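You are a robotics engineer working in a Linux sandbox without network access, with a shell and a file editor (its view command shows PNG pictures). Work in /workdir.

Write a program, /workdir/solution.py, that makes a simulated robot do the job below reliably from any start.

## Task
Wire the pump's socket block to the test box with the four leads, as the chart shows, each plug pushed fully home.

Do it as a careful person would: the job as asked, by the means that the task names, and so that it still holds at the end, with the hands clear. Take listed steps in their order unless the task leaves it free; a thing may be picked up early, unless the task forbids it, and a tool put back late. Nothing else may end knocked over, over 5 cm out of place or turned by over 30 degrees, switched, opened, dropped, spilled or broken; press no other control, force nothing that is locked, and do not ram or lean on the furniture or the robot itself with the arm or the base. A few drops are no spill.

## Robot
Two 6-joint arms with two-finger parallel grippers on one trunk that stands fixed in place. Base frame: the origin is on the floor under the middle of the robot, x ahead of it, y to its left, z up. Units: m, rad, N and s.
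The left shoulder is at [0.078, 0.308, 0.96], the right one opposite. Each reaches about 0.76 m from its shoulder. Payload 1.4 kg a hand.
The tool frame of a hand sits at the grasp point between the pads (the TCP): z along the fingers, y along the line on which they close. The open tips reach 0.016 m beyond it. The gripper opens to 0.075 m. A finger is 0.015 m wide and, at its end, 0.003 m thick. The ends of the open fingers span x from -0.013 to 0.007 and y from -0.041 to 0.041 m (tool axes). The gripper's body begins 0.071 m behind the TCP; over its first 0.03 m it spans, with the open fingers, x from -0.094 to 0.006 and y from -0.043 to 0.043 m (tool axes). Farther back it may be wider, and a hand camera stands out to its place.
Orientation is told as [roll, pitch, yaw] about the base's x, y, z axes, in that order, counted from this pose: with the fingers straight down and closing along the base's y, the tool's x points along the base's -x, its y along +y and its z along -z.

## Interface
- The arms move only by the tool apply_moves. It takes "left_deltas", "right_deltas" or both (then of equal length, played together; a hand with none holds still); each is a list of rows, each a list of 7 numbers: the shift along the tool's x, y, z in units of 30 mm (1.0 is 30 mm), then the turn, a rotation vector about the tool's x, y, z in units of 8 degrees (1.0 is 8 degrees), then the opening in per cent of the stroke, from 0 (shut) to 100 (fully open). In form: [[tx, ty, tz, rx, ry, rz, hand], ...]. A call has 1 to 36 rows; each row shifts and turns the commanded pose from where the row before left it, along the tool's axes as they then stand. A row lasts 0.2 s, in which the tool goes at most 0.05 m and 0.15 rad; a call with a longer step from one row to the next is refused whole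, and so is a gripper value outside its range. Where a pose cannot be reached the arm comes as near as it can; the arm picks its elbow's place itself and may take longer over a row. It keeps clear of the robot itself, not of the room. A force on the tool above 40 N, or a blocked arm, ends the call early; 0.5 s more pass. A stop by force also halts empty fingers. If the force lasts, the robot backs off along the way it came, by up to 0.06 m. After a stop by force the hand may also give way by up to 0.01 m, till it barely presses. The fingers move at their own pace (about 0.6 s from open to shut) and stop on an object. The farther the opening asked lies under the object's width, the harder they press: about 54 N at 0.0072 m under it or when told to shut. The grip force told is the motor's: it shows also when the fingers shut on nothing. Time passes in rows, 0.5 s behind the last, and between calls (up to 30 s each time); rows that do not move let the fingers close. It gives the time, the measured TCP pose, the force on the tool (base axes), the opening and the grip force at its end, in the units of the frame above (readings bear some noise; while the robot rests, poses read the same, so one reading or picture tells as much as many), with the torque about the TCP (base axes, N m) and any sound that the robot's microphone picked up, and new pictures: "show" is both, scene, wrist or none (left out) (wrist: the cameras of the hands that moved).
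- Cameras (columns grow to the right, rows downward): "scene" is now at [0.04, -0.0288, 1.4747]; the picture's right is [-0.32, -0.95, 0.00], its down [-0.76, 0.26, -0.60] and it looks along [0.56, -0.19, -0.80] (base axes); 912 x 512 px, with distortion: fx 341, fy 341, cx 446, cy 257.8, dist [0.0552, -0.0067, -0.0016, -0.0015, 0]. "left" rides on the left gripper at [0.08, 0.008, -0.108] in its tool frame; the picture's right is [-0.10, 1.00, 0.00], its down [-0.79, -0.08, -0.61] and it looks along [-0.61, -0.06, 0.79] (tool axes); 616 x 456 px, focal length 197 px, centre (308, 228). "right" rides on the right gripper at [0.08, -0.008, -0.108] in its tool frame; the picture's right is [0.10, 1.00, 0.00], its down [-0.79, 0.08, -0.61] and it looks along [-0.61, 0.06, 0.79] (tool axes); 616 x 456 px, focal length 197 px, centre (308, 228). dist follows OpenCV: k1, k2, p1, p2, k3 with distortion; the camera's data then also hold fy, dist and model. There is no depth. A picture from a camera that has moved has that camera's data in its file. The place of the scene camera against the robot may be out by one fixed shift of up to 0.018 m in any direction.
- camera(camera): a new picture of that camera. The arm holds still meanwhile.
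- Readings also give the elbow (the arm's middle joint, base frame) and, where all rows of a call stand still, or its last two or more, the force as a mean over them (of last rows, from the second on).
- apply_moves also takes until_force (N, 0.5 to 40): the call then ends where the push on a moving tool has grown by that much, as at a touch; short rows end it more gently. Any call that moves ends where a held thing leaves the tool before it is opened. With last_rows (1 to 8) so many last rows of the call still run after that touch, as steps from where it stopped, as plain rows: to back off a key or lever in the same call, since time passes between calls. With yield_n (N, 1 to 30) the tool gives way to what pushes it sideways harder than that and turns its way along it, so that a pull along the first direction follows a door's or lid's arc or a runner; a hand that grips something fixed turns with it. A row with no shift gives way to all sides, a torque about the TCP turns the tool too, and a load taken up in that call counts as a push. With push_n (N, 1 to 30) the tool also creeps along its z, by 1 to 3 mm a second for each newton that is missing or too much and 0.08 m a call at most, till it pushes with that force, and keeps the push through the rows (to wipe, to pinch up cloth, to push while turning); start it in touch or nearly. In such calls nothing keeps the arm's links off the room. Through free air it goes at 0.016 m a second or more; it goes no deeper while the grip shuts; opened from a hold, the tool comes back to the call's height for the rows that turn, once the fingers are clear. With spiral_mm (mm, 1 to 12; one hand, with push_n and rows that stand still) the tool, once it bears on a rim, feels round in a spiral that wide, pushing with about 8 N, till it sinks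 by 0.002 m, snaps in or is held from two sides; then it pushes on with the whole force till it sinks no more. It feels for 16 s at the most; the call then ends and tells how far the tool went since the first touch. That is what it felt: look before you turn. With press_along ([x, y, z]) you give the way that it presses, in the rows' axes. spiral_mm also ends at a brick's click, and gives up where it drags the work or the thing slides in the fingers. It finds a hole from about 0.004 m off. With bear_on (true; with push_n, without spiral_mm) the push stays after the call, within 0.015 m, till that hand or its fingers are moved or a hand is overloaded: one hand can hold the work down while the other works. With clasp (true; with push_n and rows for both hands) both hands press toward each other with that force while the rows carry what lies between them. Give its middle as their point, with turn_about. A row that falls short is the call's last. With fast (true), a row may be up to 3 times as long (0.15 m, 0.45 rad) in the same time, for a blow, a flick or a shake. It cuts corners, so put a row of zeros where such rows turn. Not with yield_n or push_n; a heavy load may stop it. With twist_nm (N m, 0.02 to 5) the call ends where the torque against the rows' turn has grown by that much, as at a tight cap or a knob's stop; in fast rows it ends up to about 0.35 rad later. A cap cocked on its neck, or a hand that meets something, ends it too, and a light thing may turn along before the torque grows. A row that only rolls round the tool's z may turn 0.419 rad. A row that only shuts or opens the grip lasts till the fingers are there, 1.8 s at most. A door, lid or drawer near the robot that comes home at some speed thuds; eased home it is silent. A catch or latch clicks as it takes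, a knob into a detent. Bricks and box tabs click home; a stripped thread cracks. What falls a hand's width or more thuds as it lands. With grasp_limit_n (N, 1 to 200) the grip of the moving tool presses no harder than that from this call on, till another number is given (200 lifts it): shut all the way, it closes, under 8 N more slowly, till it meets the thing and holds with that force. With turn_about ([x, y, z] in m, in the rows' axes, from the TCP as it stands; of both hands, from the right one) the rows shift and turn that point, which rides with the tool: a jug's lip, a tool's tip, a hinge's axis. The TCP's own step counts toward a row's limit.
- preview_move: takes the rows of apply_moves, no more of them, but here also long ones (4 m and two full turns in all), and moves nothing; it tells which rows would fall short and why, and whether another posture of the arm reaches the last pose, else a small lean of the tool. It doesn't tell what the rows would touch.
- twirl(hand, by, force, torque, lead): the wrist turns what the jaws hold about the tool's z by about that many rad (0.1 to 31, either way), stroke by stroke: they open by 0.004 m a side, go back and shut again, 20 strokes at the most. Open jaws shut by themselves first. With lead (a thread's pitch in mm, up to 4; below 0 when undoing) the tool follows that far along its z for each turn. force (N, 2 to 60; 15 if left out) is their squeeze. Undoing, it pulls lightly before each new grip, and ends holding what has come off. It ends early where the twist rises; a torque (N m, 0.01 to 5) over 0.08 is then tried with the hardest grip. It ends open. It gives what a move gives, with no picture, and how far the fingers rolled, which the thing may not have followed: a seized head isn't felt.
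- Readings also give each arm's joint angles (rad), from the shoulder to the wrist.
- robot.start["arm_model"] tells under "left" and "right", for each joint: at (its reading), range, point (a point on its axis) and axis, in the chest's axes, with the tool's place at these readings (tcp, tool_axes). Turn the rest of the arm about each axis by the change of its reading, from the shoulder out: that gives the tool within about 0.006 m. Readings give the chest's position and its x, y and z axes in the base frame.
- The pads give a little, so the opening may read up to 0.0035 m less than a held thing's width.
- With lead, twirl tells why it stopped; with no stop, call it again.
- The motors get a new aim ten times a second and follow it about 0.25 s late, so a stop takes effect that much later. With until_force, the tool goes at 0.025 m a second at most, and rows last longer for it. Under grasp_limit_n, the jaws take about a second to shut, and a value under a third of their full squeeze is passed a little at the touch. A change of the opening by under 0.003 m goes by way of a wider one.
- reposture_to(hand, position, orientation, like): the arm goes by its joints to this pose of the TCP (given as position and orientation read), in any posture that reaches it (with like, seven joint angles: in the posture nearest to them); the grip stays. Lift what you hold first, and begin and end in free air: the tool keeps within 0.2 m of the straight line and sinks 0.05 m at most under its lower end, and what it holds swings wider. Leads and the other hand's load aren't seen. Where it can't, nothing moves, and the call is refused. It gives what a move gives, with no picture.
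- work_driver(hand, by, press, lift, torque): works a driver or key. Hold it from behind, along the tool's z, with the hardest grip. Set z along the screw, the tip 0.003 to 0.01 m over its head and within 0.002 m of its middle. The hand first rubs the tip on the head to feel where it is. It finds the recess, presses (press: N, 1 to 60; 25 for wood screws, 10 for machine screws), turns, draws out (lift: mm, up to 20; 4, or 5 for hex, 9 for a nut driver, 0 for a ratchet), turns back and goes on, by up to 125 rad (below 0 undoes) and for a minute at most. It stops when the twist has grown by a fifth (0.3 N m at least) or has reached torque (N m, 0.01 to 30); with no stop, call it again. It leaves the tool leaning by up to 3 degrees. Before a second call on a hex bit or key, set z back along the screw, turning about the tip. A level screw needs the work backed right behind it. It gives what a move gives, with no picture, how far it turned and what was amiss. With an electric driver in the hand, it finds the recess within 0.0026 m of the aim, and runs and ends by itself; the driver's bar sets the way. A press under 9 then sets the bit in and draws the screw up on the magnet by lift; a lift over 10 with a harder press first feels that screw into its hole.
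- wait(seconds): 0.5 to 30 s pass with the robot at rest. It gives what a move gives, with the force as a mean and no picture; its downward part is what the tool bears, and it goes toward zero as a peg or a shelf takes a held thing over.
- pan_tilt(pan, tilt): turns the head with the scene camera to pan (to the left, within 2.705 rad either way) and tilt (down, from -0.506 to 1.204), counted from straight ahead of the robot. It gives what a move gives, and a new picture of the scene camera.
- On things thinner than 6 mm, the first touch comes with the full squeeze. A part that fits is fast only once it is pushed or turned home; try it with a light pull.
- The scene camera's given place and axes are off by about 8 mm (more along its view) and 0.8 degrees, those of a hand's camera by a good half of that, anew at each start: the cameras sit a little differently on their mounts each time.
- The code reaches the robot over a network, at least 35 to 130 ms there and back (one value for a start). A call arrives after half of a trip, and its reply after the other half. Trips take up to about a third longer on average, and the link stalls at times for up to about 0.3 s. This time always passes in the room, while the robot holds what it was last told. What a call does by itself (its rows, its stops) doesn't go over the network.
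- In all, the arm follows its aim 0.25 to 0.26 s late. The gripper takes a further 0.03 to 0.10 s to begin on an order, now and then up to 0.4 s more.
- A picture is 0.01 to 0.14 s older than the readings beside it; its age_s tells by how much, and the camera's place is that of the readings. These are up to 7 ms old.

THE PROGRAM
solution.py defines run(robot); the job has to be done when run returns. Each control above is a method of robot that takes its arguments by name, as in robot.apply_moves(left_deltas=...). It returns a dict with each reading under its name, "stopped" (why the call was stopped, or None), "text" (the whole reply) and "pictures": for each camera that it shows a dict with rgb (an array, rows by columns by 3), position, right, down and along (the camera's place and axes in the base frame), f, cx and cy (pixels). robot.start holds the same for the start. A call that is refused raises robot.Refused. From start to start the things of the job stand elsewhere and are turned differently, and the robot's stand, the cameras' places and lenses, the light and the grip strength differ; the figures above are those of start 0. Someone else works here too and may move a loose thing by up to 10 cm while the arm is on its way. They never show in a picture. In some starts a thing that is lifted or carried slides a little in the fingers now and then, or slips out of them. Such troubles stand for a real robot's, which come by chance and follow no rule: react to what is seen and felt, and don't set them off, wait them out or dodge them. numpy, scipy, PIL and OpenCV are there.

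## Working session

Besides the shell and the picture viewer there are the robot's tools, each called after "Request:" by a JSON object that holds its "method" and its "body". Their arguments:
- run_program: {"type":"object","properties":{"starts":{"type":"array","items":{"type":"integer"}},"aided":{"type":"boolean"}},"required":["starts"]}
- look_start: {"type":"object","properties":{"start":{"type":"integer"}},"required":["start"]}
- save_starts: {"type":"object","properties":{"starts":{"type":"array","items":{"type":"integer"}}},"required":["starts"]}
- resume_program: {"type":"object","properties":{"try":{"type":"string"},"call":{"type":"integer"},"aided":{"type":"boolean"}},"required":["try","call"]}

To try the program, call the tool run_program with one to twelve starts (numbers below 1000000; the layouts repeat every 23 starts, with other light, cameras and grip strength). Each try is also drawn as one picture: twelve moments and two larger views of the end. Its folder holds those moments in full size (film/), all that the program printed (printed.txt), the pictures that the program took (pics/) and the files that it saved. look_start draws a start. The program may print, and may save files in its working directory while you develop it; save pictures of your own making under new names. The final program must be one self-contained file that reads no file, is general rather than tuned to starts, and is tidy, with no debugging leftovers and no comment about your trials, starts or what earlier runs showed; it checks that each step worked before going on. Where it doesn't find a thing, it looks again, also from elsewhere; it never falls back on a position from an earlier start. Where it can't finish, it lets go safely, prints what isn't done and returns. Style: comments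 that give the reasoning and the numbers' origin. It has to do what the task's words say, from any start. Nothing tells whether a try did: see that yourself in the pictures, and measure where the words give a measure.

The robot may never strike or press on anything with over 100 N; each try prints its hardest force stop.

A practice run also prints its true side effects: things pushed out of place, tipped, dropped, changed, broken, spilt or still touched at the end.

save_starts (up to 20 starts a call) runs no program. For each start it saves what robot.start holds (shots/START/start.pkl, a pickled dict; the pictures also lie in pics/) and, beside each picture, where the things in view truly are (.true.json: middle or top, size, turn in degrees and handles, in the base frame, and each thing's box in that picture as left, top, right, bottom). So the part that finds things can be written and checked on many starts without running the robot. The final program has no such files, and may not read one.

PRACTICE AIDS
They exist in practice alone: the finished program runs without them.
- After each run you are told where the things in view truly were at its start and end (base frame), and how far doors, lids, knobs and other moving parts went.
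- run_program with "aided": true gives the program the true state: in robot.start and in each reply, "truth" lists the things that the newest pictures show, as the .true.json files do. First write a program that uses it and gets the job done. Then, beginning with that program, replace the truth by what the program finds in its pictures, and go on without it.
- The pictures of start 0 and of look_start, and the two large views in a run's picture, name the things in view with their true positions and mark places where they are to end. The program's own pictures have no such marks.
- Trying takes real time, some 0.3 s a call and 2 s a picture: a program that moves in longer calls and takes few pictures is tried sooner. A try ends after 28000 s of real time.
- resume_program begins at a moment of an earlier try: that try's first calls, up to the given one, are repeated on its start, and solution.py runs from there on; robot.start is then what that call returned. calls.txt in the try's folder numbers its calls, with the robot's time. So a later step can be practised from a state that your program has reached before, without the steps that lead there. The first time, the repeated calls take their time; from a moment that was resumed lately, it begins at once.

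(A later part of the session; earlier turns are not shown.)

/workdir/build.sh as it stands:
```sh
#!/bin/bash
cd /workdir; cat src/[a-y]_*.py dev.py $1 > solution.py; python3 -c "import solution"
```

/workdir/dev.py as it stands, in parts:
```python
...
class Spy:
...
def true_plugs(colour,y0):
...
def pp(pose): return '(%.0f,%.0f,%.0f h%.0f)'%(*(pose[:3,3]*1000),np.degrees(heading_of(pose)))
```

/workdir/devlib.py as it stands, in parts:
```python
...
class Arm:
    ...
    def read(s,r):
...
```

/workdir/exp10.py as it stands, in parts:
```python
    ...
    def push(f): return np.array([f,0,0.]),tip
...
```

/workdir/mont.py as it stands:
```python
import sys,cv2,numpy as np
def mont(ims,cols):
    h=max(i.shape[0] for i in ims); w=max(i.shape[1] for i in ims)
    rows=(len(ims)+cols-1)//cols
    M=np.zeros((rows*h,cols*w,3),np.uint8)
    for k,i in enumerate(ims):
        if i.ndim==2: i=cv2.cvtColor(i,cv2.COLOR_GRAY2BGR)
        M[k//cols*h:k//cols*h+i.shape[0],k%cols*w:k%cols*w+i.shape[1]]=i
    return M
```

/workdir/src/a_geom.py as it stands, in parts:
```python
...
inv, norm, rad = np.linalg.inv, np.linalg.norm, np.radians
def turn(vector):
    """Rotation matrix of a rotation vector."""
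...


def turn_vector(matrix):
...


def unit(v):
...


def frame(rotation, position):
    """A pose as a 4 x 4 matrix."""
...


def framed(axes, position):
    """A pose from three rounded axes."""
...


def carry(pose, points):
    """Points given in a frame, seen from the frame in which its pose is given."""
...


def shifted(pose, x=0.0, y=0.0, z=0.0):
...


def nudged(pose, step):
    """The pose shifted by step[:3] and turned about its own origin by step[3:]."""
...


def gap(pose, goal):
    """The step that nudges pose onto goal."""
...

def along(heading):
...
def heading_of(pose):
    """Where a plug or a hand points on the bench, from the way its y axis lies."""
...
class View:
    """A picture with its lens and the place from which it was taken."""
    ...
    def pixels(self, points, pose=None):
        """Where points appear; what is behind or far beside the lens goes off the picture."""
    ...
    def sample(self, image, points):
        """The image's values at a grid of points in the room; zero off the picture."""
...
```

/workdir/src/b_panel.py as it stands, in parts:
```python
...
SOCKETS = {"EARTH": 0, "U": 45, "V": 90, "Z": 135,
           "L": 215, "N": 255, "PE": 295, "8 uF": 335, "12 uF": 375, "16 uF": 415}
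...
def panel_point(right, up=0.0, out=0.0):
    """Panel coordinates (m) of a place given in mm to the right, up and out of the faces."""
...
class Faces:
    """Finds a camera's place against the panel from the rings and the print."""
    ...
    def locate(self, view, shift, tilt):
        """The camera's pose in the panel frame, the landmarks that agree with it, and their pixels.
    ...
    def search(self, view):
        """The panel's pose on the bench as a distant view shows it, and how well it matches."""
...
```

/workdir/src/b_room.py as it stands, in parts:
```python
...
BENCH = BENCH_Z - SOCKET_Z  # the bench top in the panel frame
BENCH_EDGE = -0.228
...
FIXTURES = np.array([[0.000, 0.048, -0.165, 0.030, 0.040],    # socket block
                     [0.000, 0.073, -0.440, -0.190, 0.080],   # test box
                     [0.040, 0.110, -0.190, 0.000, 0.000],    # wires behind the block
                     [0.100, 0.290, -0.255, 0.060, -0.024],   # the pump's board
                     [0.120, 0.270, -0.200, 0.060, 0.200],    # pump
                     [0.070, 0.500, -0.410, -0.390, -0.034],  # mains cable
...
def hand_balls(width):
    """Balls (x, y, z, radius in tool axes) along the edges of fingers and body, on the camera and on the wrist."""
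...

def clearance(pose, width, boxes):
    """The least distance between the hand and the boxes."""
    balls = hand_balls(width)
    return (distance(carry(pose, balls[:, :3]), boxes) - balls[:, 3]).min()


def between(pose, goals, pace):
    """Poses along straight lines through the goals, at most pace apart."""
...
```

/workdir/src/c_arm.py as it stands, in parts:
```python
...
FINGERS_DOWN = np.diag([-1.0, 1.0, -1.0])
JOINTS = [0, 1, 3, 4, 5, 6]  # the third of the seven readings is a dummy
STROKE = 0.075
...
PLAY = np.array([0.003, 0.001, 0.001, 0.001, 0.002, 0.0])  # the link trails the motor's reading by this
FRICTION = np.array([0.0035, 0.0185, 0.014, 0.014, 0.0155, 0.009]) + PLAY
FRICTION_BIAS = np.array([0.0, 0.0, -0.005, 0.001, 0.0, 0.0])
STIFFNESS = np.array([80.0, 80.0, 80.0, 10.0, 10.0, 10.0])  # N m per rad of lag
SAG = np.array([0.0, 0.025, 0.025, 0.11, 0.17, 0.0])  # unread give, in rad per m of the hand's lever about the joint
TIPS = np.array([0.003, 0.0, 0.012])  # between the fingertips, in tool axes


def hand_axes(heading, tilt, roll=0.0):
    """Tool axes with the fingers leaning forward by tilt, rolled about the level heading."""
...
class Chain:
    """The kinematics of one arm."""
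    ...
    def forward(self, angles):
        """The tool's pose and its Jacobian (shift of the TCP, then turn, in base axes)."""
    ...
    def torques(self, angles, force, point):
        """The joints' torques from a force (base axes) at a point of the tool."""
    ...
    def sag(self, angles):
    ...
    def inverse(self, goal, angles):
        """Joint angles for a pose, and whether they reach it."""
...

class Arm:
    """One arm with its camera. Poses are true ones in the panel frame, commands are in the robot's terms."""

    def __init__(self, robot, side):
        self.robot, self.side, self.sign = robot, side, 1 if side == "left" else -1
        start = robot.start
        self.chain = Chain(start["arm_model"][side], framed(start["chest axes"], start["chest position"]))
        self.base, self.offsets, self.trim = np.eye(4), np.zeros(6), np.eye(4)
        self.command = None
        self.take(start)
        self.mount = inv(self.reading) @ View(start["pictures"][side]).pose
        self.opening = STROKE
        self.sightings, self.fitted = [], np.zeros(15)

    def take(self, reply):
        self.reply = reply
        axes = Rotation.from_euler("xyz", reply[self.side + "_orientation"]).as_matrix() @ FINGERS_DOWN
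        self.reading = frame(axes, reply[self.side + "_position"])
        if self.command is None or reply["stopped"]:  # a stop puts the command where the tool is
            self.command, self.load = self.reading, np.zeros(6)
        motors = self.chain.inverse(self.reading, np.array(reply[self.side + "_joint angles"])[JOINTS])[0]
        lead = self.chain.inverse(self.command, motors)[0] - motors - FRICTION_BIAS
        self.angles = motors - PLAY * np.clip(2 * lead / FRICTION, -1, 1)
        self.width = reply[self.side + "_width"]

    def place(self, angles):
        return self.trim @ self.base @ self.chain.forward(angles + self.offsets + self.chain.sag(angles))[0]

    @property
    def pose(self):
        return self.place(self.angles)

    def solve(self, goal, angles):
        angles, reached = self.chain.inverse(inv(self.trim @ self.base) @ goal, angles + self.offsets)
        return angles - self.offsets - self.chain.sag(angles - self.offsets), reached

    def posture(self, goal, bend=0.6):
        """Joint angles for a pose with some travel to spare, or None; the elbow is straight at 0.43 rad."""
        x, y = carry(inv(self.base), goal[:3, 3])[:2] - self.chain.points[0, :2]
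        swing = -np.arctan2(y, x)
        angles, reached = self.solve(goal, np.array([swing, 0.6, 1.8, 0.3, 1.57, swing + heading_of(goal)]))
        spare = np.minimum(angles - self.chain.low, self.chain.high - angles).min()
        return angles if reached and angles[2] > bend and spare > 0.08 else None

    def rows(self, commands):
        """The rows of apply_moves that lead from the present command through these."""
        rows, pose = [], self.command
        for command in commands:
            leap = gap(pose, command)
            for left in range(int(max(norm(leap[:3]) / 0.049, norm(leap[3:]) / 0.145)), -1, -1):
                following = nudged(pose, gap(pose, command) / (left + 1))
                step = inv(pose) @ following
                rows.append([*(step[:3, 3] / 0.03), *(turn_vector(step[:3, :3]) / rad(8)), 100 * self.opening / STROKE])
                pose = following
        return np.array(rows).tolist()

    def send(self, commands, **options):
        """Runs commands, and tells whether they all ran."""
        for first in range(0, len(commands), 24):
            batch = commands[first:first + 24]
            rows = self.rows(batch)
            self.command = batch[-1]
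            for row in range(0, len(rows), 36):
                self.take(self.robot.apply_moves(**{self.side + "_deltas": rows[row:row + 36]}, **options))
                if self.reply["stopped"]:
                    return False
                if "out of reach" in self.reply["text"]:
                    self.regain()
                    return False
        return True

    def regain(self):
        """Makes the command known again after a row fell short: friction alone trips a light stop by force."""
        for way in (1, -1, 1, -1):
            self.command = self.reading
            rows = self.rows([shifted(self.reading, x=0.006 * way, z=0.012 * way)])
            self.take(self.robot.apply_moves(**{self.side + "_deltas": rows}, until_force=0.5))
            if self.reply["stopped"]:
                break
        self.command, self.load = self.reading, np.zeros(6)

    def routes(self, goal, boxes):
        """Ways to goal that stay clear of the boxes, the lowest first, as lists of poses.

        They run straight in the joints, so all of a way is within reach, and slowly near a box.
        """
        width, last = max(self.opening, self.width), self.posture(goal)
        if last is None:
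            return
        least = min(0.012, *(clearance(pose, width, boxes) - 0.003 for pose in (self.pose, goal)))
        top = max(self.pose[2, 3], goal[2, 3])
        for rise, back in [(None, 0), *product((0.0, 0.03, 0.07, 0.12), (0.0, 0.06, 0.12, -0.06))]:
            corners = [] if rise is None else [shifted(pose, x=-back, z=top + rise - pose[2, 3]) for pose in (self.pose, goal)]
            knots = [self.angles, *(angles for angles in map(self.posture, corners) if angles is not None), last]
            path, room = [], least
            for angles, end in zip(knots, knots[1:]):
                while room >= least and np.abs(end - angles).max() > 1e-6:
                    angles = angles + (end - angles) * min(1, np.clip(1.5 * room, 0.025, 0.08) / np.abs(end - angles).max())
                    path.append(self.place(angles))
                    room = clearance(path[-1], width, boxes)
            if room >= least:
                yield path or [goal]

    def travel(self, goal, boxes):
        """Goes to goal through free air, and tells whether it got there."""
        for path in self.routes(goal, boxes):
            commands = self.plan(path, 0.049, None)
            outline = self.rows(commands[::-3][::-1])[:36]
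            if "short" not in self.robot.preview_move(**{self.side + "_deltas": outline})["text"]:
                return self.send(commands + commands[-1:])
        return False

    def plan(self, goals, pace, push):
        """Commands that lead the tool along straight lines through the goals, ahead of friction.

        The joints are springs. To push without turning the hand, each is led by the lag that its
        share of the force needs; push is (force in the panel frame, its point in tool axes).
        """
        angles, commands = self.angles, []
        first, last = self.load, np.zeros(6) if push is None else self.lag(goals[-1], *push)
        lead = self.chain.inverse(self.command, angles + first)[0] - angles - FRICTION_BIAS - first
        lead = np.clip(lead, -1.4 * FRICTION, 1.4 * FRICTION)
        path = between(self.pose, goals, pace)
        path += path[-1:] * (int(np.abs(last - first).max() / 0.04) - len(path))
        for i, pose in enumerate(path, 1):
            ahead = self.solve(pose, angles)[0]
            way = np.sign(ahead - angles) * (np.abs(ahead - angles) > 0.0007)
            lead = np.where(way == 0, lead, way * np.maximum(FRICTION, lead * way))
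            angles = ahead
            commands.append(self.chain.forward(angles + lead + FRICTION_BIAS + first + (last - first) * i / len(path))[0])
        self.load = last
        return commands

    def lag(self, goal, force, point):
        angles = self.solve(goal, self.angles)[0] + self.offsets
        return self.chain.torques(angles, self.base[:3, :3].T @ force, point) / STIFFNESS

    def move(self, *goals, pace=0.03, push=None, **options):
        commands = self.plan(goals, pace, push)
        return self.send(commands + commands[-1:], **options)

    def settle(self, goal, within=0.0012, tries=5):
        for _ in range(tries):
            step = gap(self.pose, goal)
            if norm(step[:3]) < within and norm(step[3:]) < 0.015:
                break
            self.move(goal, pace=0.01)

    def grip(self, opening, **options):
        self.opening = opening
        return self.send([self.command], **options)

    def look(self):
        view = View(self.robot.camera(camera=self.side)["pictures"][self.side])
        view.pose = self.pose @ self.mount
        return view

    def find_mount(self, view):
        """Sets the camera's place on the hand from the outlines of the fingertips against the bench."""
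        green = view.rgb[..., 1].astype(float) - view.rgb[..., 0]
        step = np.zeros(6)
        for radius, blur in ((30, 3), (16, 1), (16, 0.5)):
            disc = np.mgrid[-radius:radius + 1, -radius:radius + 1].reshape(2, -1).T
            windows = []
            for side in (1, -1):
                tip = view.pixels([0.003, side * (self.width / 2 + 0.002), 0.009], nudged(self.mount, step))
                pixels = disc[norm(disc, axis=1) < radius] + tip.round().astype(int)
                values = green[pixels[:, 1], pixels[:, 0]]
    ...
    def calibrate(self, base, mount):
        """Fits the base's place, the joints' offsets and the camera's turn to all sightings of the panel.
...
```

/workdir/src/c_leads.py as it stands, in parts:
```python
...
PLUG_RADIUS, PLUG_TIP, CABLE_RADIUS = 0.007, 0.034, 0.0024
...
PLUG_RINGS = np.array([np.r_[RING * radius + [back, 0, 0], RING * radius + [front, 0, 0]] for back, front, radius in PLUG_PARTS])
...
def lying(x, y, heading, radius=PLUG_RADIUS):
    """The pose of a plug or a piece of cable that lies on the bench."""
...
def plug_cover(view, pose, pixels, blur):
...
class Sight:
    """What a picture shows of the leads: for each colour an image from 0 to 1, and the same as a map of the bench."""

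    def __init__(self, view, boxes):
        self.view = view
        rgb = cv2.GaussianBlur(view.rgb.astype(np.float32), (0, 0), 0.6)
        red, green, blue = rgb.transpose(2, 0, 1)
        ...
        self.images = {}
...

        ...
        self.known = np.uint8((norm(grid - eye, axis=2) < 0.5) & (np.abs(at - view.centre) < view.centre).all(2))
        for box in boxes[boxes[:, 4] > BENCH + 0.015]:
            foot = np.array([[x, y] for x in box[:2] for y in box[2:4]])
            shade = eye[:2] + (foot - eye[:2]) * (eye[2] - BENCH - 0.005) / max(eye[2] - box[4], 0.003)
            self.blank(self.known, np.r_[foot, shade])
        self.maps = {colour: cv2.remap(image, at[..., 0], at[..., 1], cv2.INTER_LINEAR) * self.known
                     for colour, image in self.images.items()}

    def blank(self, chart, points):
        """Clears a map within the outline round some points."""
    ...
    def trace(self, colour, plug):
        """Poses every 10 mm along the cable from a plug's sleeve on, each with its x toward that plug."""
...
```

```bash
cd /workdir && cp -r src src_old && python3 - <<'E'
import re
s=open('src/c_arm.py').read()
s=s.replace("FRICTION = np.array([0.0035, 0.0185, 0.014, 0.014, 0.0155, 0.009]) + PLAY\nFRICTION_BIAS = np.array([0.0, 0.0, -0.005, 0.001, 0.0, 0.0])",
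"FRICTION = np.array([0.0035, 0.0185, 0.015, 0.015, 0.0155, 0.011]) + PLAY\nFRICTION_BIAS = np.array([0.0, 0.0, -0.004, 0.0, 0.0, 0.0])")
a=s.index("class Arm:"); b=s.index("    def look(self):")
s=s[:a]+'''class Arm:
    """One arm with its camera. Poses are true ones in the panel frame, commands are in the robot's terms."""

    def __init__(self, robot, side):
        self.robot, self.side, self.sign = robot, side, 1 if side == "left" else -1
        start = robot.start
        self.chain = Chain(start["arm_model"][side], framed(start["chest axes"], start["chest position"]))
        self.base, self.offsets, self.trim = np.eye(4), np.zeros(6), np.eye(4)
        self.command, self.bias, self.heard = None, FRICTION_BIAS, ""
        self.take(start)
        self.mount = inv(self.reading) @ View(start["pictures"][side]).pose
        self.opening, self.cargo = STROKE, np.zeros((0, 4))
        self.sightings, self.fitted = [], np.zeros(15)

    def take(self, reply):
        self.reply = reply
        self.heard += "".join(line for line in reply["text"].splitlines() if line.startswith("heard"))
        axes = Rotation.from_euler("xyz", reply[self.side + "_orientation"]).as_matrix() @ FINGERS_DOWN
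        self.reading = frame(axes, reply[self.side + "_position"])
        if self.command is None or reply["stopped"]:  # a stop puts the command where the tool is
            self.command, self.load = self.reading, np.zeros(6)
        motors = self.chain.inverse(self.reading, np.array(reply[self.side + "_joint angles"])[JOINTS])[0]
        lead = self.chain.inverse(self.command, motors)[0] - motors - self.bias
        self.angles = motors - PLAY * np.clip(2 * lead / FRICTION, -1, 1)
        self.width = reply[self.side + "_width"]

    def place(self, angles):
        return self.trim @ self.base @ self.chain.forward(angles + self.offsets + self.chain.sag(angles))[0]

    @property
    def pose(self):
        return self.place(self.angles)

    def solve(self, goal, angles):
        angles, reached = self.chain.inverse(inv(self.trim @ self.base) @ goal, angles + self.offsets)
        return angles - self.offsets - self.chain.sag(angles - self.offsets), reached

    def posture(self, goal, bend=0.6):
        """Joint angles for a pose with some travel to spare, or None; the elbow is straight at 0.43 rad."""
        wrist = carry(inv(self.base) @ goal, WRIST) - self.chain.points[0]
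        if norm(wrist) > 0.68:
            return None
        swing = -np.arctan2(wrist[1], wrist[0])
        angles, reached = self.solve(goal, np.array([swing, 0.6, 1.8, 0.3, 1.57, swing + heading_of(goal)]))
        spare = np.minimum(angles - self.chain.low, self.chain.high - angles).min()
        return angles if reached and angles[2] > bend and spare > 0.08 else None

    def rows(self, commands, most=(0.049, 0.145)):
        """The rows of apply_moves that lead from the present command through these, each within most (m, rad)."""
        rows, pose = [], self.command
        for command in commands:
            leap = gap(pose, command)
            for left in range(int(max(norm(leap[:3]) / most[0], norm(leap[3:]) / most[1])), -1, -1):
                following = nudged(pose, gap(pose, command) / (left + 1))
                step = inv(pose) @ following
                rows.append([*(step[:3, 3] / 0.03), *(turn_vector(step[:3, :3]) / rad(8)), 100 * self.opening / STROKE])
                pose = following
        return np.array(rows).tolist()

    def reaches(self, commands):
        outline = self.rows(commands[::-1 - len(commands) // 30][::-1], (1.0, 3.0))
        return "short" not in self.robot.preview_move(**{self.side + "_deltas": outline})["text"]

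    def send(self, commands, load):
        """Runs commands, and tells whether they all ran. load is the lag that the last one holds in store."""
        for first in range(0, len(commands), 24):
            batch = commands[first:first + 24]
            rows = self.rows(batch)
            self.command, self.load = batch[-1], load
            for row in range(0, len(rows), 36):
                self.take(self.robot.apply_moves(**{self.side + "_deltas": rows[row:row + 36]}))
                if self.reply["stopped"]:
                    return False
                if "out of reach" in self.reply["text"]:
                    self.regain()
                    return False
        return True

    def regain(self):
        """A row that falls short leaves the command unknown; a move by the joints to where the tool is sets it anew."""
        position, orientation, like = (self.reply[self.side + name] for name in ("_position", "_orientation", "_joint angles"))
        self.command = None
        try:
            self.take(self.robot.reposture_to(hand=self.side, position=position, orientation=orientation, like=like))
        except self.robot.Refused:
            self.take(self.reply)

    def routes(self, goal, boxes):
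        """Ways to goal that stay clear of the boxes, the lowest first, as lists of poses.

        They run straight in the joints, so all of a way is within reach, and slowly near a box.
        """
        balls, last = np.r_[hand_balls(max(self.opening, self.width)), self.cargo], self.posture(goal)
        if last is None:
            return
        least = min(0.012, *(clearance(pose, balls, boxes) - 0.003 for pose in (self.pose, goal)))
        top = max(self.pose[2, 3], goal[2, 3])
        for rise, back in [(None, 0), *product((0.0, 0.03, 0.07, 0.12), (0.0, 0.06, 0.12, -0.06))]:
            corners = [] if rise is None else [shifted(pose, x=-back, z=top + rise - pose[2, 3]) for pose in (self.pose, goal)]
            knots = [self.angles, *(angles for angles in map(self.posture, corners) if angles is not None), last]
            path, room = [], least
            for angles, end in zip(knots, knots[1:]):
                while room >= least and np.abs(end - angles).max() > 1e-6:
                    angles = angles + (end - angles) * min(1, np.clip(1.5 * room, 0.025, 0.08) / np.abs(end - angles).max())
                    path.append(self.place(angles))
                    room = clearance(path[-1], balls, boxes)
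            if room >= least:
                yield path or [goal]

    def travel(self, goal, boxes, pace=0.049):
        """Goes to goal through free air, and tells whether it got there."""
        for path in self.routes(goal, boxes):
            commands = self.plan(path, pace, np.zeros(6))
            if self.reaches(commands):
                return self.send(commands, np.zeros(6))
        return False

    def plan(self, goals, pace, load):
        """Commands that lead the tool along straight lines through the goals, ahead of friction and by load more."""
        angles, commands = self.angles, []
        lead = self.chain.inverse(self.command, angles + self.load)[0] - angles - self.bias - self.load
        lead = np.clip(lead, -1.4 * FRICTION, 1.4 * FRICTION)
        path = between(self.pose, goals, pace)
        path += path[-1:] * (int(np.abs(load - self.load).max() / 0.04) - len(path))
        for i, pose in enumerate(path, 1):
            ahead = self.solve(pose, angles)[0]
            way = np.sign(ahead - angles) * (np.abs(ahead - angles) > 0.0007)
            lead = np.where(way == 0, lead, way * np.maximum(FRICTION, lead * way))
            angles = ahead
            commands.append(self.chain.forward(angles + lead + self.bias + self.load + (load - self.load) * i / len(path))[0])
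        return commands + commands[-1:]

    def move(self, *goals, pace=0.01, push=0.0, at=(0.0, 0.0, 0.0)):
        """Goes straight through the goals and ends with a push (N) toward the panel, at a point in tool axes.

        The joints are springs. To push without turning the hand, each is led by the lag that its
        share of the force needs.
        """
        angles = self.solve(goals[-1], self.angles)[0] + self.offsets
        load = self.chain.torques(angles, push * self.base[0, :3], at) / STIFFNESS
        commands = self.plan(goals, pace, load)
        return self.reaches(commands) and self.send(commands, load)

    def settle(self, goal, within=0.0015):
        """Goes to a nearby goal in free air, and learns from what friction leaves over."""
        for again in range(4):
            step = gap(self.pose, goal)
            if norm(step[:3]) < within and norm(step[3:]) < 0.02:
                break
            if again > 1:
                self.bias = np.clip(self.bias + 0.5 * (self.solve(goal, self.angles)[0] - self.angles), -0.02, 0.02)
            if not self.move(goal):
                return False
        return True

    def grip(self, opening):
        self.opening = opening
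        return self.send([self.command], self.load)

'''+s[b:]
s=s.replace('TIPS = np.array([0.003, 0.0, 0.012])  # between the fingertips, in tool axes','TIPS = np.array([0.003, 0.0, 0.012])  # between the fingertips, in tool axes\nWRIST = np.array([-0.044, 0.0, -0.2])')
open('src/c_arm.py','w').write(s)
s=open('src/b_room.py').read()
s=s.replace('''def clearance(pose, width, boxes):
    """The least distance between the hand and the boxes."""
    balls = hand_balls(width)
''','''def clearance(pose, balls, boxes):
    """The least distance between the balls of a hand and the boxes."""
''')
open('src/b_room.py','w').write(s)
E
python3 -c "
from lib import *
st=pickle.load(open('shots/0/start.pkl','rb'))
class R: start=st
A=Arm(R,'left'); print(A.chain.points, A.chain.axes); print(carry(inv(A.chain.tool),A.chain.points)*1000)
print(repr(st.get('text'))[:200])
for e in (.43,.6,.8,.95):
    p=A.chain.forward(np.array([0,1.,e,0,1.57,0]))[0]; print(e,norm(carry(p,WRIST)-A.chain.points[0]))
"
```

```text
[[0.06 0.3  0.92]
 [0.08 0.31 0.96]
 [0.11 0.32 1.22]
 [0.33 0.43 1.26]
 [0.37 0.44 1.19]
 [0.33 0.43 1.15]] [[ 0.    0.   -1.  ]
 [-0.42  0.91  0.  ]
 [-0.42  0.91  0.  ]
 [-0.42  0.91  0.  ]
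 [ 0.91  0.42 -0.01]
 [ 0.01 -0.    1.  ]]
[[ 228.48 -122.58  102.86]
 [ 210.44 -114.43   61.86]
 [ 183.44 -101.57 -200.39]
 [ -43.91    0.2  -240.26]
 [ -80.09   16.12 -166.26]
 [ -44.04    0.04 -130.96]]
'time: 0.0\nleft_position: [0.2882, 0.4246, 1.0209]\nleft_orientation: [0.0, 0.005, 0.009]\nleft_wrist_force: [0.0, 0.4, 1.0]\nleft_moment: [0.02, -0.03, 0.02]\nleft_width: 0.075\nleft_grasp_force: 0.
0.43 0.5886182026756009
0.6 0.5789320422059888
0.8 0.5621943050605717
0.95 0.5459453649524465
```

```bash
cd /workdir && python3 - <<'E'
s=open('src/c_arm.py').read()
s=s.replace("WRIST = np.array([-0.044, 0.0, -0.2])","WRIST, SPAN = np.array([-0.044, 0.0, -0.166]), 0.63  # where the last two axes meet, and its farthest from the shoulder")
s=s.replace("if norm(wrist) > 0.68:","if norm(wrist) > SPAN:")
open('src/c_arm.py','w').write(s)
s=open('src/c_leads.py').read()
s=s.replace('''    def __init__(self, view, boxes):
        self.view = view''','''    def __init__(self, view, seated):
        self.view = view''')
s=s.replace('''        for box in boxes[boxes[:, 4] > BENCH + 0.015]:
            foot = np.array([[x, y] for x in box[:2] for y in box[2:4]])
            shade = eye[:2] + (foot - eye[:2]) * (eye[2] - BENCH - 0.005) / max(eye[2] - box[4], 0.003)
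            self.blank(self.known, np.r_[foot, shade])
''','''        tall = [np.array(list(product(box[:2], box[2:4], (BENCH, box[4])))) for box in FIXTURES if box[4] > BENCH + 0.015]
        for corners in tall + [carry(plug, 1.2 * PLUG_RINGS.reshape(-1, 3)) for plug in seated]:
            stretch = (eye[2] - BENCH - 0.005) / np.maximum(eye[2] - corners[:, 2:], 0.003)
            self.blank(self.known, eye + (corners - eye) * stretch)
''')
s+='''
    def crowding(self, hand, half, plug):
        """From 0 to 1, how much lies where the fingers are to come down beside a thing of that half width."""
        x, y = np.meshgrid(np.linspace(-0.008, 0.008, 5), half + np.array([0.003, 0.006, 0.009, 0.012]))
        ground = lying(*carry(hand, HEEL)[:2], heading_of(hand), 0.003)
        worst = 0.0
        for side in (1, -1):
            points = carry(ground, np.dstack([x, side * y, 0 * x]))
            leads = np.max([self.view.sample(image, points) for image in self.images.values()], axis=0)
            if plug is not None:
                own = plug_cover(self.view, plug, self.view.pixels(points).reshape(-1, 2), 1.0)
                leads = leads * (own.reshape(x.shape) < 0.15)
            worst = max(worst, (leads * [[1.0], [1.0], [0.7], [0.3]]).max(0).mean())
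        return worst
'''
open('src/c_leads.py','w').write(s)
s=open('src/c_arm.py').read()
s=s.replace("WRIST, SPAN =","HEEL = np.array([0.007, 0.0, 0.016])  # the corner of the fingertips that meets the bench\nWRIST, SPAN =")
open('src/c_arm.py','w').write(s)
E
cat > src/d_job.py <<'E'


# ---------------------------------------------------------------- the job
# The chart. Earth goes on first; then the leads that lie next to the boxes, as they are in the others' way.
CHART = {"green": ("EARTH", "PE"), "yellow": ("12 uF", "Z"), "blue": ("V", "N"), "red": ("L", "U")}
MIDDLE = -0.205  # y of the panel's middle
# Hand poses of the left arm, mirrored for the right: x, y from the middle, z (m), heading, tilt, roll (deg).
MOUNT_VIEW = (-0.13, 0.18, 0.04, 0, 5, 0)
PANEL_VIEWS = [(-0.14, 0.10, 0.10, 0, 25, 0), (-0.11, 0.02, 0.05, 10, 20, -25), (-0.07, 0.01, 0.03, 0, 45, -20),
               (-0.07, 0.13, 0.03, 0, 45, 0), (-0.08, 0.20, 0.05, -5, 40, 20), (-0.05, 0.22, 0.17, -10, 20, 0),
               (-0.12, 0.27, 0.10, -25, 25, 0), (-0.05, 0.30, 0.05, -30, 44, 0)]
BENCH_VIEWS = [(-0.02, 0.38, 0.20, 0, 18, 0), (-0.10, 0.25, 0.14, 0, 8, 0), (-0.11, 0.04, 0.12, 0, 8, -10),
               (-0.10, 0.48, 0.16, 0, 8, 0), (0.02, 0.52, 0.18, 10, 22, 0)]
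SOCKET_VIEW = (-0.07, 0.12, 0.07, 0, 15, 0)

# The fingers' front edge slopes by 44 degrees: at this tilt it is upright and clears the faces,
# and the camera still clears the bench.
TILT = rad(44)
PLUG_OPENING, CABLE_OPENING = 0.026, 0.022  # 6 mm and 8 mm to spare on either side
HOVER = 0.06
CABLE_LENGTH = 0.40
HOME = -0.016  # x of a barrel's middle when its front is against the socket
STROKE_HOME = 0.014  # from the pin touching the face to home


def astride(thing, tilt, swing=0.0):
    """The hand's pose with its fingertips on the bench, on either side of a lying thing's origin."""
    axes = hand_axes(heading_of(thing) + swing, tilt)
    return frame(axes, [*thing[:2, 3], BENCH] - axes @ HEEL)


def grasp_of(plug, swing=0.0):
    """The fingers take the barrel just behind its middle, so that they stay off the face when it is home."""
    return astride(plug @ frame(np.eye(3), [-0.004, 0, 0]), TILT, swing)


HELD = inv(grasp_of(lying(0, 0, 0))) @ lying(0, 0, 0)  # a plug's pose in tool axes
CARGO = np.c_[carry(HELD, [[0, 0, 0], [0.015, 0, 0], [0.03, 0, 0]]), [PLUG_RADIUS] * 3]


def seat(socket, roll=0.0, out=0.0):
    """The pose of a plug in a socket."""
    return frame(turn([roll, 0, 0]), panel_point(SOCKETS[socket]) + [HOME - out, 0, 0])


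def trailing(plug, pinch, length, shift):
    """Where a plug comes to lie when its cable, held that far from the sleeve, is dragged like a string."""
    sleeve, hand = carry(plug, [-0.028, 0, 0]), pinch[:3, 3] + shift
    way = (sleeve - hand) * [1, 1, 0]
    travel = max(norm(way) - length, 0)
    facing = unit(along(heading_of(plug)) + np.expm1(travel / 0.04) * unit(way))
    return lying(*(sleeve - travel * unit(way) + 0.028 * facing)[:2], np.arctan2(facing[1], facing[0]))


class Job:
    def __init__(self, robot):
        self.robot, self.faces = robot, Faces()
        self.arms = [Arm(robot, "left"), Arm(robot, "right")]
        self.active = None
        self.tried = []  # what has been tried on a plug, and where that lay
        # Where each lead was last seen loose, as a hint where to look first.
        self.hints = {colour: np.array([0.1, MIDDLE + (0.38 if colour in ("green", "blue") else -0.38)]) for colour in CHART}

    # ---- getting about
    def spot(self, arm, x, y, z, heading, tilt, roll):
        return frame(hand_axes(arm.sign * rad(heading), rad(tilt), arm.sign * rad(roll)), [x, MIDDLE + arm.sign * y, z])

    def solids(self):
        """Boxes round the fixed things, the trunk, and the plugs that are in with their drooping cables."""
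        x, y = inv(self.panel)[:2, 3]
        boxes = [*FIXTURES, [-1, x + 0.17, y - 0.36, y + 0.36, 0.2]]
        for y in (seat(socket)[1, 3] for socket in self.faces.filled):
            boxes += [[-0.046, 0.0, y - 0.008, y + 0.008, 0.008], [-0.09, 0.0, y - 0.012, y + 0.012, -0.005]]
        return np.array(boxes)

    def obstacles(self):
        """What a free move stays clear of: also the leads on the bench."""
        return np.array([*self.solids(), [BENCH_EDGE, 0.5, -1, 1, BENCH + 0.015]])

    def park(self, arm):
        return arm.travel(arm.base @ frame(FINGERS_DOWN, [0.27, arm.sign * 0.5, 1.0]), self.obstacles())

    def go(self, arm, goal, opening=STROKE):
        """Takes an empty hand to a pose, with the other one out of its way."""
        if self.active not in (None, arm):
            self.park(self.active)
        self.active, arm.opening, arm.trim = arm, opening, np.eye(4)
        return arm.travel(goal, self.obstacles())

    def sight(self, view):
        return Sight(view, [seat(socket) for socket in self.faces.filled])

    def align(self, arm):
        """Takes a picture near the panel, and trims the arm's poses to agree with it."""
        view = arm.look()
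        pose, model, _ = self.faces.locate(view, 0.004, 0.01)
        note("      align", len(model), gap(view.pose, pose) * K6)
        if len(model) >= 5:
            arm.trim, view.pose = pose @ inv(view.pose) @ arm.trim, pose
        return view

    def set_up(self):
        self.panel, match = self.faces.search(View(self.robot.start["pictures"]["scene"]))
        for arm in self.arms:
            arm.base = inv(self.panel)
            self.park(arm)
        for arm in self.arms[::-1]:
            self.go(arm, self.spot(arm, *MOUNT_VIEW))
            arm.mount, misfit = arm.find_mount(arm.look())
            first = arm.base, arm.mount
            for place in PANEL_VIEWS:
                if self.go(arm, self.spot(arm, *place)):
                    view = arm.look()
                    _, model, seen = self.faces.locate(view, 0.03, 0.06)
                    if len(model) >= 9:
                        arm.sightings.append((arm.angles, view, model, seen))
                        fit = arm.calibrate(*first)
                else:
                    note("NO WAY", place)
            note(arm.side, "match %.2f mount %.2f fit %.2f n %d" % (match, misfit, fit, len(arm.sightings)), arm.fitted * 1000)
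            self.panel = inv(arm.base)

    # ---- choosing what to do next
    def roll_for(self, arm, socket):
        """The least roll about the plug with which an arm reaches a socket with its elbow bent enough to push."""
        for roll in -arm.sign * rad([0, 10, 20, 30, 35]):
            if arm.posture(seat(socket, roll) @ inv(HELD), 0.95) is not None:
                return roll
        return None

    def grasps(self, sight, plug, arms, seen=True):
        """Ways to take a plug, as (cost, arm, hand pose). A place that is only foreseen gets wider margins."""
        for swing in rad([0, -10, 10, -20, 20] if seen else [0]):
            hand = grasp_of(plug, swing)
            room = clearance(hand, hand_balls(PLUG_OPENING), self.solids()) - (0.004 if seen else 0.014)
            for arm in arms if room > 0 else []:
                angles = arm.posture(hand, 0.8 if seen else 1.05)
                if angles is not None:
                    crowd = sight.crowding(hand, PLUG_RADIUS if seen else 0.012, plug if seen else None)
                    awkward = abs(swing) + 40 * max(0.01 - room, 0) + 0.5 * max(1.3 - angles[2], 0)
                    yield awkward + (4 if seen else 1) * crowd, arm, hand

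    def pinches(self, sight, line, plug):
        """Ways to pinch a traced cable, as (cost, arm, hand pose, piece of cable, its distance from the sleeve)."""
        for i, piece in list(enumerate(line))[1:-1:2]:
            swing = np.pi * (np.cos(heading_of(piece)) < 0)
            for tilt, arm in product(rad([20, 35]), self.arms):
                hand = astride(piece, tilt, swing)
                if clearance(hand, hand_balls(CABLE_OPENING), self.solids()) > 0.006 and arm.posture(hand, 0.8) is not None:
                    cost = 4 * sight.crowding(hand, CABLE_RADIUS + 0.001, plug) + 0.04 * i + 0.3 * abs(tilt - rad(20))
                    yield cost + self.regret("pinch", piece), arm, hand, piece, 0.01 * (i + 1)

    def drags(self, sight, colour, plug, line, able):
        """Ways to drag a plug by its cable to where it can be taken, as (cost, arm, pose at the pinch, at the end)."""
        anchors = [carry(seat(socket), [-0.04, 0, 0]) for socket in CHART[colour] if socket in self.faces.filled]
        haven = np.array([-0.09, MIDDLE + able[0].sign * 0.1]) if able else np.array([-0.09, MIDDLE])
        balls, solids = hand_balls(0.004), self.solids()
        for cost, arm, hand, piece, length in sorted(self.pinches(sight, line, plug), key=lambda way: way[0])[:3]:
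            for facing, far in product(rad([0, -20, 20, -45, 45, -75, 75, -100, 100]), (0.04, 0.07, 0.11, 0.16)):
                shift = -far * along(facing)
                after = trailing(plug, piece, length, shift)
                twist = np.clip(heading_of(after) - heading_of(piece), -0.6, 0.6) * (np.cos(heading_of(piece)) > 0)
                end = nudged(hand, np.r_[shift, 0, 0, twist])
                if (end[0, 3] < BENCH_EDGE + 0.04 or arm.posture(end, 0.7) is None
                        or any(norm(end[:3, 3] - anchor) > CABLE_LENGTH - length - 0.04 for anchor in anchors)
                        or min(clearance(pose, balls, solids) for pose in between(hand, [end], 0.02)) < 0.005):
                    continue
                outcome = min([way[0] for way in self.grasps(sight, after, able, False)],
                              default=1.5 + 4 * norm(after[:2, 3] - haven))
                stuck = 2 * (norm(after[:3, 3] - plug[:3, 3]) < 0.02)
                yield cost + outcome + stuck + 2 * far + 0.2 * abs(heading_of(after)), arm, hand, end

    def regret(self, kind, pose):
        """What has been tried at a place costs more each time."""
        return sum(1.5 for tried, place in self.tried if tried == kind and norm(place - pose[:2, 3]) < 0.015)

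    def options(self, sight, colour, socket):
        """What can be done about the plugs in sight, as (cost, method, its arguments), and how many plugs are clear."""
        able = [arm for arm in self.arms if self.roll_for(arm, socket) is not None]
        options, plugs = [], []
        for agreement, plug in sight.plugs(colour):
            line = sight.trace(colour, plug)
            doubt = 6 * max(0.72 - agreement, 0) + 0.5 * max(3 - len(line), 0) + self.regret("look", plug)
            note("   seen", colour, pp(plug), "%.2f" % agreement, len(line), "doubt %.1f" % doubt)
            if doubt < 2:
                plugs.append((doubt, plug, line))
                options += [(doubt + self.regret("take", plug) + cost + (arm not in able), self.fit_plug, (arm, colour, socket, plug, hand))
                            for cost, arm, hand in self.grasps(sight, plug, self.arms)]
        for doubt, plug, line in plugs:
            if all(option[0] > 1.2 + doubt for option in options):
                options += [(1.0 + doubt + self.regret("drag", plug) + cost, self.drag, (arm, colour, plug, hand, end))
                            for cost, arm, hand, end in self.drags(sight, colour, plug, line, able)]
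        return options

    def choose(self, colour, socket):
        """Looks for a lead from one place after another, till there is something promising to do."""
        views = [(arm, self.spot(arm, *place)) for place in BENCH_VIEWS for arm in self.arms]
        views.sort(key=lambda item: norm(item[1][:2, 3] - self.hints[colour]))
        options = []
        for count, (arm, pose) in enumerate(views):
            if self.go(arm, pose):
                note("view", arm.side, pp(pose), "truth", tp(colour))
                options += self.options(self.sight(keep(arm.look(), "survey " + colour, arm)), colour, socket)
            if any(option[0] < 3 + 0.5 * count for option in options):
                break
        return min(options, key=lambda option: option[0], default=None)

    # ---- handling
    def pinch(self, arm, hand):
        """Sets the fingertips down on the bench and shuts them. Sideways they would wedge there, so they aim first."""
        if not (arm.move(shifted(hand, z=0.018)) and arm.settle(shifted(hand, z=0.018))):
            return False
        st(arm, "   near", shifted(hand, z=0.018))
        arm.move(shifted(arm.pose, z=hand[2, 3] - 0.004 - arm.pose[2, 3]), pace=0.003)
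        st(arm, "   down", hand)
        return arm.move(arm.pose) and arm.grip(0.0)

    def let_go(self, arm, opening):
        arm.grip(opening)
        arm.cargo = np.zeros((0, 4))
        arm.move(shifted(arm.pose, z=0.045))

    def drag(self, arm, colour, plug, hand, end):
        """Pinches a cable and drags it, low over the bench, with its plug trailing."""
        piece = lying(*carry(hand, HEEL)[:2], heading_of(hand), CABLE_RADIUS)
        self.tried += [("drag", plug[:2, 3]), ("pinch", piece[:2, 3])]
        self.hints[colour] = plug[:2, 3]
        if not self.go(arm, shifted(hand, z=HOVER), CABLE_OPENING):
            return
        sight, across = self.sight(keep(arm.look(), "pinch " + colour, arm)), np.linspace(-0.009, 0.009, 19)
        strip = carry(piece, np.dstack([*np.meshgrid(np.linspace(-0.005, 0.005, 5), across), np.zeros((19, 5))]))
        profile = sight.view.sample(sight.images[colour], strip).mean(1)
        note("   profile", profile * 10)
        if profile.max() < 0.3:
            return
        if self.pinch(arm, shifted(hand, *piece[:3, 1] * (profile @ across / profile.sum()))) and 0.0004 < arm.width < 0.004:
            st(arm, "   pinched")
            arm.move(shifted(arm.pose, z=0.01), shifted(end, z=0.012), shifted(end, z=0.004))
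            self.hints[colour] = plug[:2, 3] + end[:2, 3] - hand[:2, 3]
        st(arm, "   dragged")
        self.let_go(arm, CABLE_OPENING)

    def fit_plug(self, arm, colour, socket, plug, hand):
        """Takes a plug and pushes it home, or else leaves it on the bench in front of the panel."""
        self.tried.append(("take", plug[:2, 3]))
        self.hints[colour] = plug[:2, 3]
        if not self.pick(arm, colour, plug, hand):
            return
        roll = self.roll_for(arm, socket)
        y = seat(socket)[1, 3] if roll is not None else inv(self.panel)[1, 3]
        carried = self.carry(arm, y, roll or 0.0)
        self.hints[colour] = arm.pose[:2, 3]
        if carried and roll is not None and self.insert(arm, colour, socket, roll):
            self.faces.filled[socket] = colour
            self.hints[colour] = plug[:2, 3]
            self.let_go(arm, PLUG_OPENING)
            self.standing_out(self.sight(keep(self.align(arm), "seated " + colour, arm)), socket)
        else:
            self.put_down(arm)

    def pick(self, arm, colour, plug, hand):
        if not self.go(arm, shifted(hand, z=HOVER), PLUG_OPENING):
            return False
        # The plug may have been moved meanwhile, and from here the arm's own errors cancel.
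        sight, first = self.sight(keep(arm.look(), "hover " + colour, arm)), np.r_[plug[:2, 3], heading_of(plug)]
        step, agreement = sight.fit(colour, lambda x: lying(*(first + x)), np.array([0.005, 0.005, 0.2]))
        note("   hover", pp(lying(*(first + step))), "%.2f" % agreement, "truth", tp(colour))
        if agreement < 0.55:
            self.tried.append(("look", plug[:2, 3]))
            return False
        ways = list(self.grasps(sight, lying(*(first + step)), [arm]))
        note("   costs", np.array([way[0] for way in ways]))
        if not ways:
            return False
        shut = self.pinch(arm, min(ways, key=lambda way: way[0])[2])
        st(arm, "   shut")
        if not (shut and self.holds(arm)):
            self.let_go(arm, PLUG_OPENING)
            return False
        arm.cargo = CARGO
        return True

    def holds(self, arm):
        """Whether there is a barrel between the fingers, and no more: the pads give, so 14 mm reads as 12."""
        return 0.0095 < arm.width < 0.0138

    def carry(self, arm, y, roll):
        """Lifts the plug and brings it round the corner of the boxes, so that the cable doesn't fall over them."""
        here, axes = arm.pose, hand_axes(0, TILT, roll)
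        ways = [frame(axes, [-0.09, y, 0.05])]
        if here[0, 3] > -0.06:
            ways.insert(0, frame(hand_axes(0, TILT), [-0.09, np.clip(here[1, 3], MIDDLE - 0.3, MIDDLE + 0.3), 0.05]))
        done = arm.move(shifted(here, z=0.05)) and all(self.holds(arm) and arm.travel(way, self.obstacles(), 0.025) for way in ways)
        st(arm, "   carried %s" % done)
        return done and self.holds(arm)

    def put_down(self, arm):
        """Lays down what is held, away from the faces."""
        note("   PUT DOWN")
        if self.holds(arm):
            here = arm.pose
            place = grasp_of(lying(-0.10, here[1, 3], 0)) if here[0, 3] < -0.03 and abs(here[1, 3] - MIDDLE) < 0.3 else \
                shifted(here, z=grasp_of(lying(0, 0, 0))[2, 3] - here[2, 3])
            if arm.move(shifted(here, x=place[0, 3] - here[0, 3]), shifted(place, z=0.02)):
                arm.move(shifted(place, z=0.002), pace=0.004)
        self.let_go(arm, PLUG_OPENING)

    def insert(self, arm, colour, socket, roll):
        """Finds the hole by feel and pushes the plug home.

        The pin's place in the hand is least sure up and down. So it is set on the ring above the
        hole, and slides down under a light push till it drops in.
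        """
        mouth = frame(turn([roll, 0, 0]), panel_point(SOCKETS[socket]))
        axes, tip = hand_axes(0, TILT, roll), carry(HELD, [PLUG_TIP, 0, 0])

        def at(*point):
            return frame(axes, carry(mouth, point) - axes @ tip)

        def where():
            return carry(inv(mouth) @ arm.pose, tip)

        if not arm.move(at(-0.03, 0, 0.02), at(-0.02, 0, 0.005)):
            return False
        sight = self.sight(keep(self.align(arm), "held " + colour, arm))

        def held(x):
            return HELD @ frame(turn([0, x[2], 0]), [x[0], 0, x[1]])

        slip, agreement = sight.fit(colour, lambda x: arm.pose @ held(x), np.array([0.002, 0.003, 0.15]))
        note("   in hand", slip * [1000, 1000, 57.3], "%.2f" % agreement, "true", in_hand(arm, colour))
        if agreement > 0.5:
            if not -rad(9) < slip[2] < rad(14):
                return False
            axes = hand_axes(0, TILT + np.clip(slip[2], -rad(2), rad(7)), roll)
            tip = carry(held(slip * [0, 1, 1]), [PLUG_TIP, 0, 0])
        face = -0.008
        for aside, above in ((0, 0.005), (0.002, 0.007), (-0.002, 0.007), (0.004, 0.007), (-0.004, 0.007)):
            arm.settle(at(face - 0.004, aside, above))
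            for _ in range(8):
                face = where()[0]
                arm.move(at(face + 0.002, aside, above), push=2, at=tip)
                note("      creep", where() * 1000)
                if where()[0] < face + 0.001:
                    break
            self.align(arm)
            face = where()[0]
            note("   touch", where() * 1000, "true", in_hand(arm, colour))
            arm.move(at(face, aside, -above), at(face, aside, 0), pace=0.001, push=2, at=tip)
            note("   slid", where() * 1000)
            arm.move(at(*where()), push=8, at=tip)
            self.align(arm)
            note("   8 N", where() * 1000, "true", in_hand(arm, colour))
            if not self.holds(arm):
                return False
            if where()[0] > face + 0.0025:
                self.press(arm, at(*where()), tip)
                note("   pressed", (where() - [face, 0, 0]) * 1000, arm.heard)
                return True
        return False

    def press(self, arm, pose, tip):
        """Pushes harder and harder till the plug snaps home, which takes 14 to 18 N, and eases off."""
        arm.heard = ""
        for force in (14, 18, 21, 21):
            arm.move(frame(pose[:3, :3], arm.pose[:3, 3] + [0.001, 0, 0]), push=force, at=tip)
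            st(arm, "   f %d" % force)
            if "snap" in arm.heard:
                break
        arm.move(frame(pose[:3, :3], arm.pose[:3, 3]))
        self.align(arm)

    def standing_out(self, sight, socket):
        """How far the plug in a socket is from home, or None if no plug shows there."""
        out, agreement = sight.fit(self.faces.filled[socket], lambda x: seat(socket, out=x[0]), np.array([0.005]))
        note("   seated", socket, out * 1000, "%.2f" % agreement, "truth", tp(self.faces.filled[socket]))
        return out[0] if agreement > 0.5 else None

    def wire(self, colour):
        for socket in CHART[colour]:
            for _ in range(8):
                if socket in self.faces.filled:
                    break
                note("==", colour, socket)
                option = self.choose(colour, socket)
                if option is None:
                    return
                note("  do", option[1].__name__, "%.2f" % option[0], option[2][0].side, [pp(x) for x in option[2] if isinstance(x, np.ndarray)])
                option[1](*option[2])


def work(robot):
    job = Job(robot)
    globals()["JOB"] = job
    job.set_up()
    for colour in CHART:
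        job.wire(colour)
    for arm in job.arms[::-1]:
        job.go(arm, job.spot(arm, *SOCKET_VIEW))
        sight = job.sight(keep(job.align(arm), "final", arm))
        for socket in job.faces.filled:
            job.standing_out(sight, socket)
    for arm in job.arms:
        job.park(arm)
E
cat >> dev.py <<'E'
def _true(colour):
    if not hasattr(SPY,'y0'): SPY.y0=np.mean([inv(a.base)[1,3] for a in JOB.arms])
    return true_plugs(colour,SPY.y0)
def tp(colour): return ' '.join('(%.0f,%.0f,%.0f h%.0f t%d)'%(*(c*1000),np.degrees((h+np.pi)%(2*np.pi)-np.pi),t) for c,h,t in _true(colour))
def in_hand(arm,colour):
    T=_true(colour)
    if not T: return ''
    p=(arm.pose@HELD)[:3,3]; c,h,t=min(T,key=lambda x:norm(x[0]-p))
    return '(%.1f,%.1f,%.1f t%d) rel (%.1f,%.1f,%.1f)'%(*(c*1000),t,*((c-p)*1000))
def keep(view,tag,arm):
    with open('shots.pkl','ab') as f: _pk.dump((SPY.n,tag,arm.side,view.__dict__,arm.pose,dict(JOB.faces.filled),SPY.truth),f)
    return view
E
cat > main.py <<'E'
def run(robot):
    work(Spy(robot))
E
./build.sh main.py
cat > t25.py <<'E'
from lib import *
exec(open('dev.py').read())
def note(*a): pass
P=pickle.load(open('v/panels.pkl','rb'))
class S:
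    def crowding(s,*a): return 0
for s in range(23):
    class R: start=pickle.load(open(f'shots/{s}/start.pkl','rb'))
    t=json.load(open(glob.glob(f'shots/{s}/pics/*scene.true.json')[0]))
    p=P[s][0] if isinstance(P[s],tuple) else P[s]
    J=Job(R); J.panel=frame(np.eye(3),[.491,p[1,3],.785])
    for a in J.arms: a.base=inv(J.panel)
    out=[]; t0=time.time()
    for c in CHART:
        for x in t:
            if x['name']==c+' plug':
                h=rad(x['yaw']+90); q=np.array(x['centre'])-J.panel[:3,3]-.008*along(h); plug=lying(q[0],q[1],h)
                able=[a for a in J.arms if J.roll_for(a,CHART[c][0]) is not None]
                g=[w[0] for w in J.grasps(S(),plug,able)]
                if g: out.append('%s %.1f'%(c[0],min(g)))
                else:
                    line=[lying(*carry(plug,[-.038-.01*i,0,0])[:2],h,CABLE_RADIUS) for i in range(16)]
                    d=sorted(J.drags(S(),c,plug,line,able),key=lambda w:w[0])
                    out.append('%s DRAG %s'%(c[0],'%.1f'%d[0][0] if d else '-'))
    print(s,' | '.join(out),'%.0fs'%(time.time()-t0),[ [None if (r:=J.roll_for(a,k)) is None else round(np.degrees(r)) for a in J.arms] for k in ('PE','N','U')])
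E
python3 t25.py
```

```text
Traceback (most recent call last):
  File "/workdir/t25.py", line 16, in <module>
    if x['name']==c+' plug':
       ~^^^^^^^^
TypeError: string indices must be integers, not 'str'
```

```bash
cd /workdir && sed -i "s|    p=P\[s\]\[0\]|    t=t if isinstance(t,list) else t['things']\n    p=P[s][0]|" t25.py && python3 t25.py
```

```text
0 g 0.0 | g DRAG 0.8 | y 0.1 | y 0.2 | b 0.0 | b 0.0 | r 0.0 | r 0.0 1s [[-10, 0], [0, 0], [0, 0]]
1 g 0.0 | g DRAG - | y DRAG - | y DRAG - | b DRAG 0.6 | b DRAG 0.5 | r 0.0 | r 0.1 5s [[-30, 0], [-20, 0], [0, 0]]
2 g 0.4 | g DRAG 0.3 | y 0.1 | y 0.1 | b 0.0 | b 0.0 | r 0.0 | r 0.0 2s [[-10, 0], [0, 0], [0, 0]]
3 g 0.5 | g DRAG 0.7 | y 0.3 | y 0.0 | b 0.0 | b 0.0 | r DRAG 0.6 | r DRAG 0.7 6s [[-10, 0], [0, 0], [0, 0]]
4 g 0.0 | g 0.2 | y DRAG - | y 0.2 | b 0.1 | b 0.3 | r 0.4 | r 0.2 0s [[-35, 0], [-20, 0], [0, 0]]
5 g DRAG 0.5 | y 0.7 | y 0.0 | b DRAG 0.6 | b 0.4 | r 0.0 | r 0.0 3s [[-20, 0], [0, 0], [0, 0]]
6 g 0.0 | g DRAG - | y DRAG - | y 0.1 | b 0.0 | b 0.0 | r DRAG 0.6 | r DRAG - 2s [[-20, 0], [-10, 0], [0, 0]]
7 g 0.3 | g DRAG - | b 0.0 | b 0.0 | r 0.0 | r 0.0 0s [[-20, 0], [-10, 0], [0, 0]]
8 g 0.2 | g DRAG - | y DRAG - | y 0.4 | b 0.0 | b 0.0 | r 0.2 | r DRAG 0.4 3s [[-10, 0], [0, 0], [0, 0]]
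9 g 0.0 | g DRAG 0.4 | y 0.0 | y 0.0 | b 0.0 | b 0.0 | r 0.0 | r 0.0 2s [[-10, 0], [0, 0], [0, 0]]
10 g 0.0 | g 0.3 | y 0.0 | y 0.0 | b 0.0 | b 0.0 | r DRAG 0.8 | r DRAG - 3s [[-20, 0], [-10, 0], [0, 0]]
11 g 0.0 | g DRAG 0.4 | y 0.0 | y 0.1 | b DRAG 0.9 | b DRAG 0.6 | r 0.0 | r 0.0 5s [[0, 0], [0, 0], [0, 20]]
12 g 0.0 | g DRAG 0.8 | y 0.0 | y 0.0 | b 0.0 | b 0.0 | r DRAG - | r 0.2 1s [[-20, 0], [0, 0], [0, 0]]
13 g 0.2 | g DRAG 1.0 | y 0.0 | y 0.0 | b 0.0 | b 0.0 | r 0.0 | r 0.2 1s [[0, 0], [0, 0], [0, 10]]
14 g 0.4 | g DRAG 0.6 | y 0.0 | b 0.2 | b DRAG 0.4 | r 0.2 | r 0.1 2s [[-10, 0], [0, 0], [0, 0]]
15 g 0.0 | g 0.2 | y 0.5 | y 0.1 | b 0.0 | b 0.0 | r 0.0 | r 0.0 0s [[0, 0], [0, 0], [0, 10]]
16 g 0.2 | g DRAG - | y 0.5 | b 0.0 | b 0.0 | r 0.2 0s [[None, 0], [-30, 0], [0, 0]]
17 g 0.0 | g DRAG 0.6 | y DRAG 0.9 | y 0.0 | b 0.0 | b 0.0 | r DRAG 0.4 | r DRAG 0.5 5s [[-20, 0], [-10, 0], [0, 0]]
18 g 0.0 | g 0.0 | b DRAG 0.4 | b DRAG 0.8 | r DRAG - | r DRAG 0.3 3s [[-10, 0], [0, 0], [0, 0]]
19 g 0.0 | g 0.0 | y 0.0 | y 0.0 | b 0.0 | b 0.1 | r DRAG - | r DRAG - 1s [[None, 0], [-30, 0], [0, 0]]
20 g 0.0 | g DRAG 0.8 | y DRAG - | y 0.3 | b 0.1 | b 0.0 | r 0.0 | r 0.0 2s [[-20, 0], [-10, 0], [0, 0]]
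21 g 0.4 | g DRAG 0.4 | y 0.0 | b 0.0 | b 0.0 | r 0.0 | r 0.1 2s [[-10, 0], [0, 0], [0, 0]]
22 g 0.0 | g 0.0 | y 0.3 | y 0.0 | b 0.6 | b 0.2 | r 0.1 | r 0.0 1s [[-10, 0], [0, 0], [0, 0]]
```

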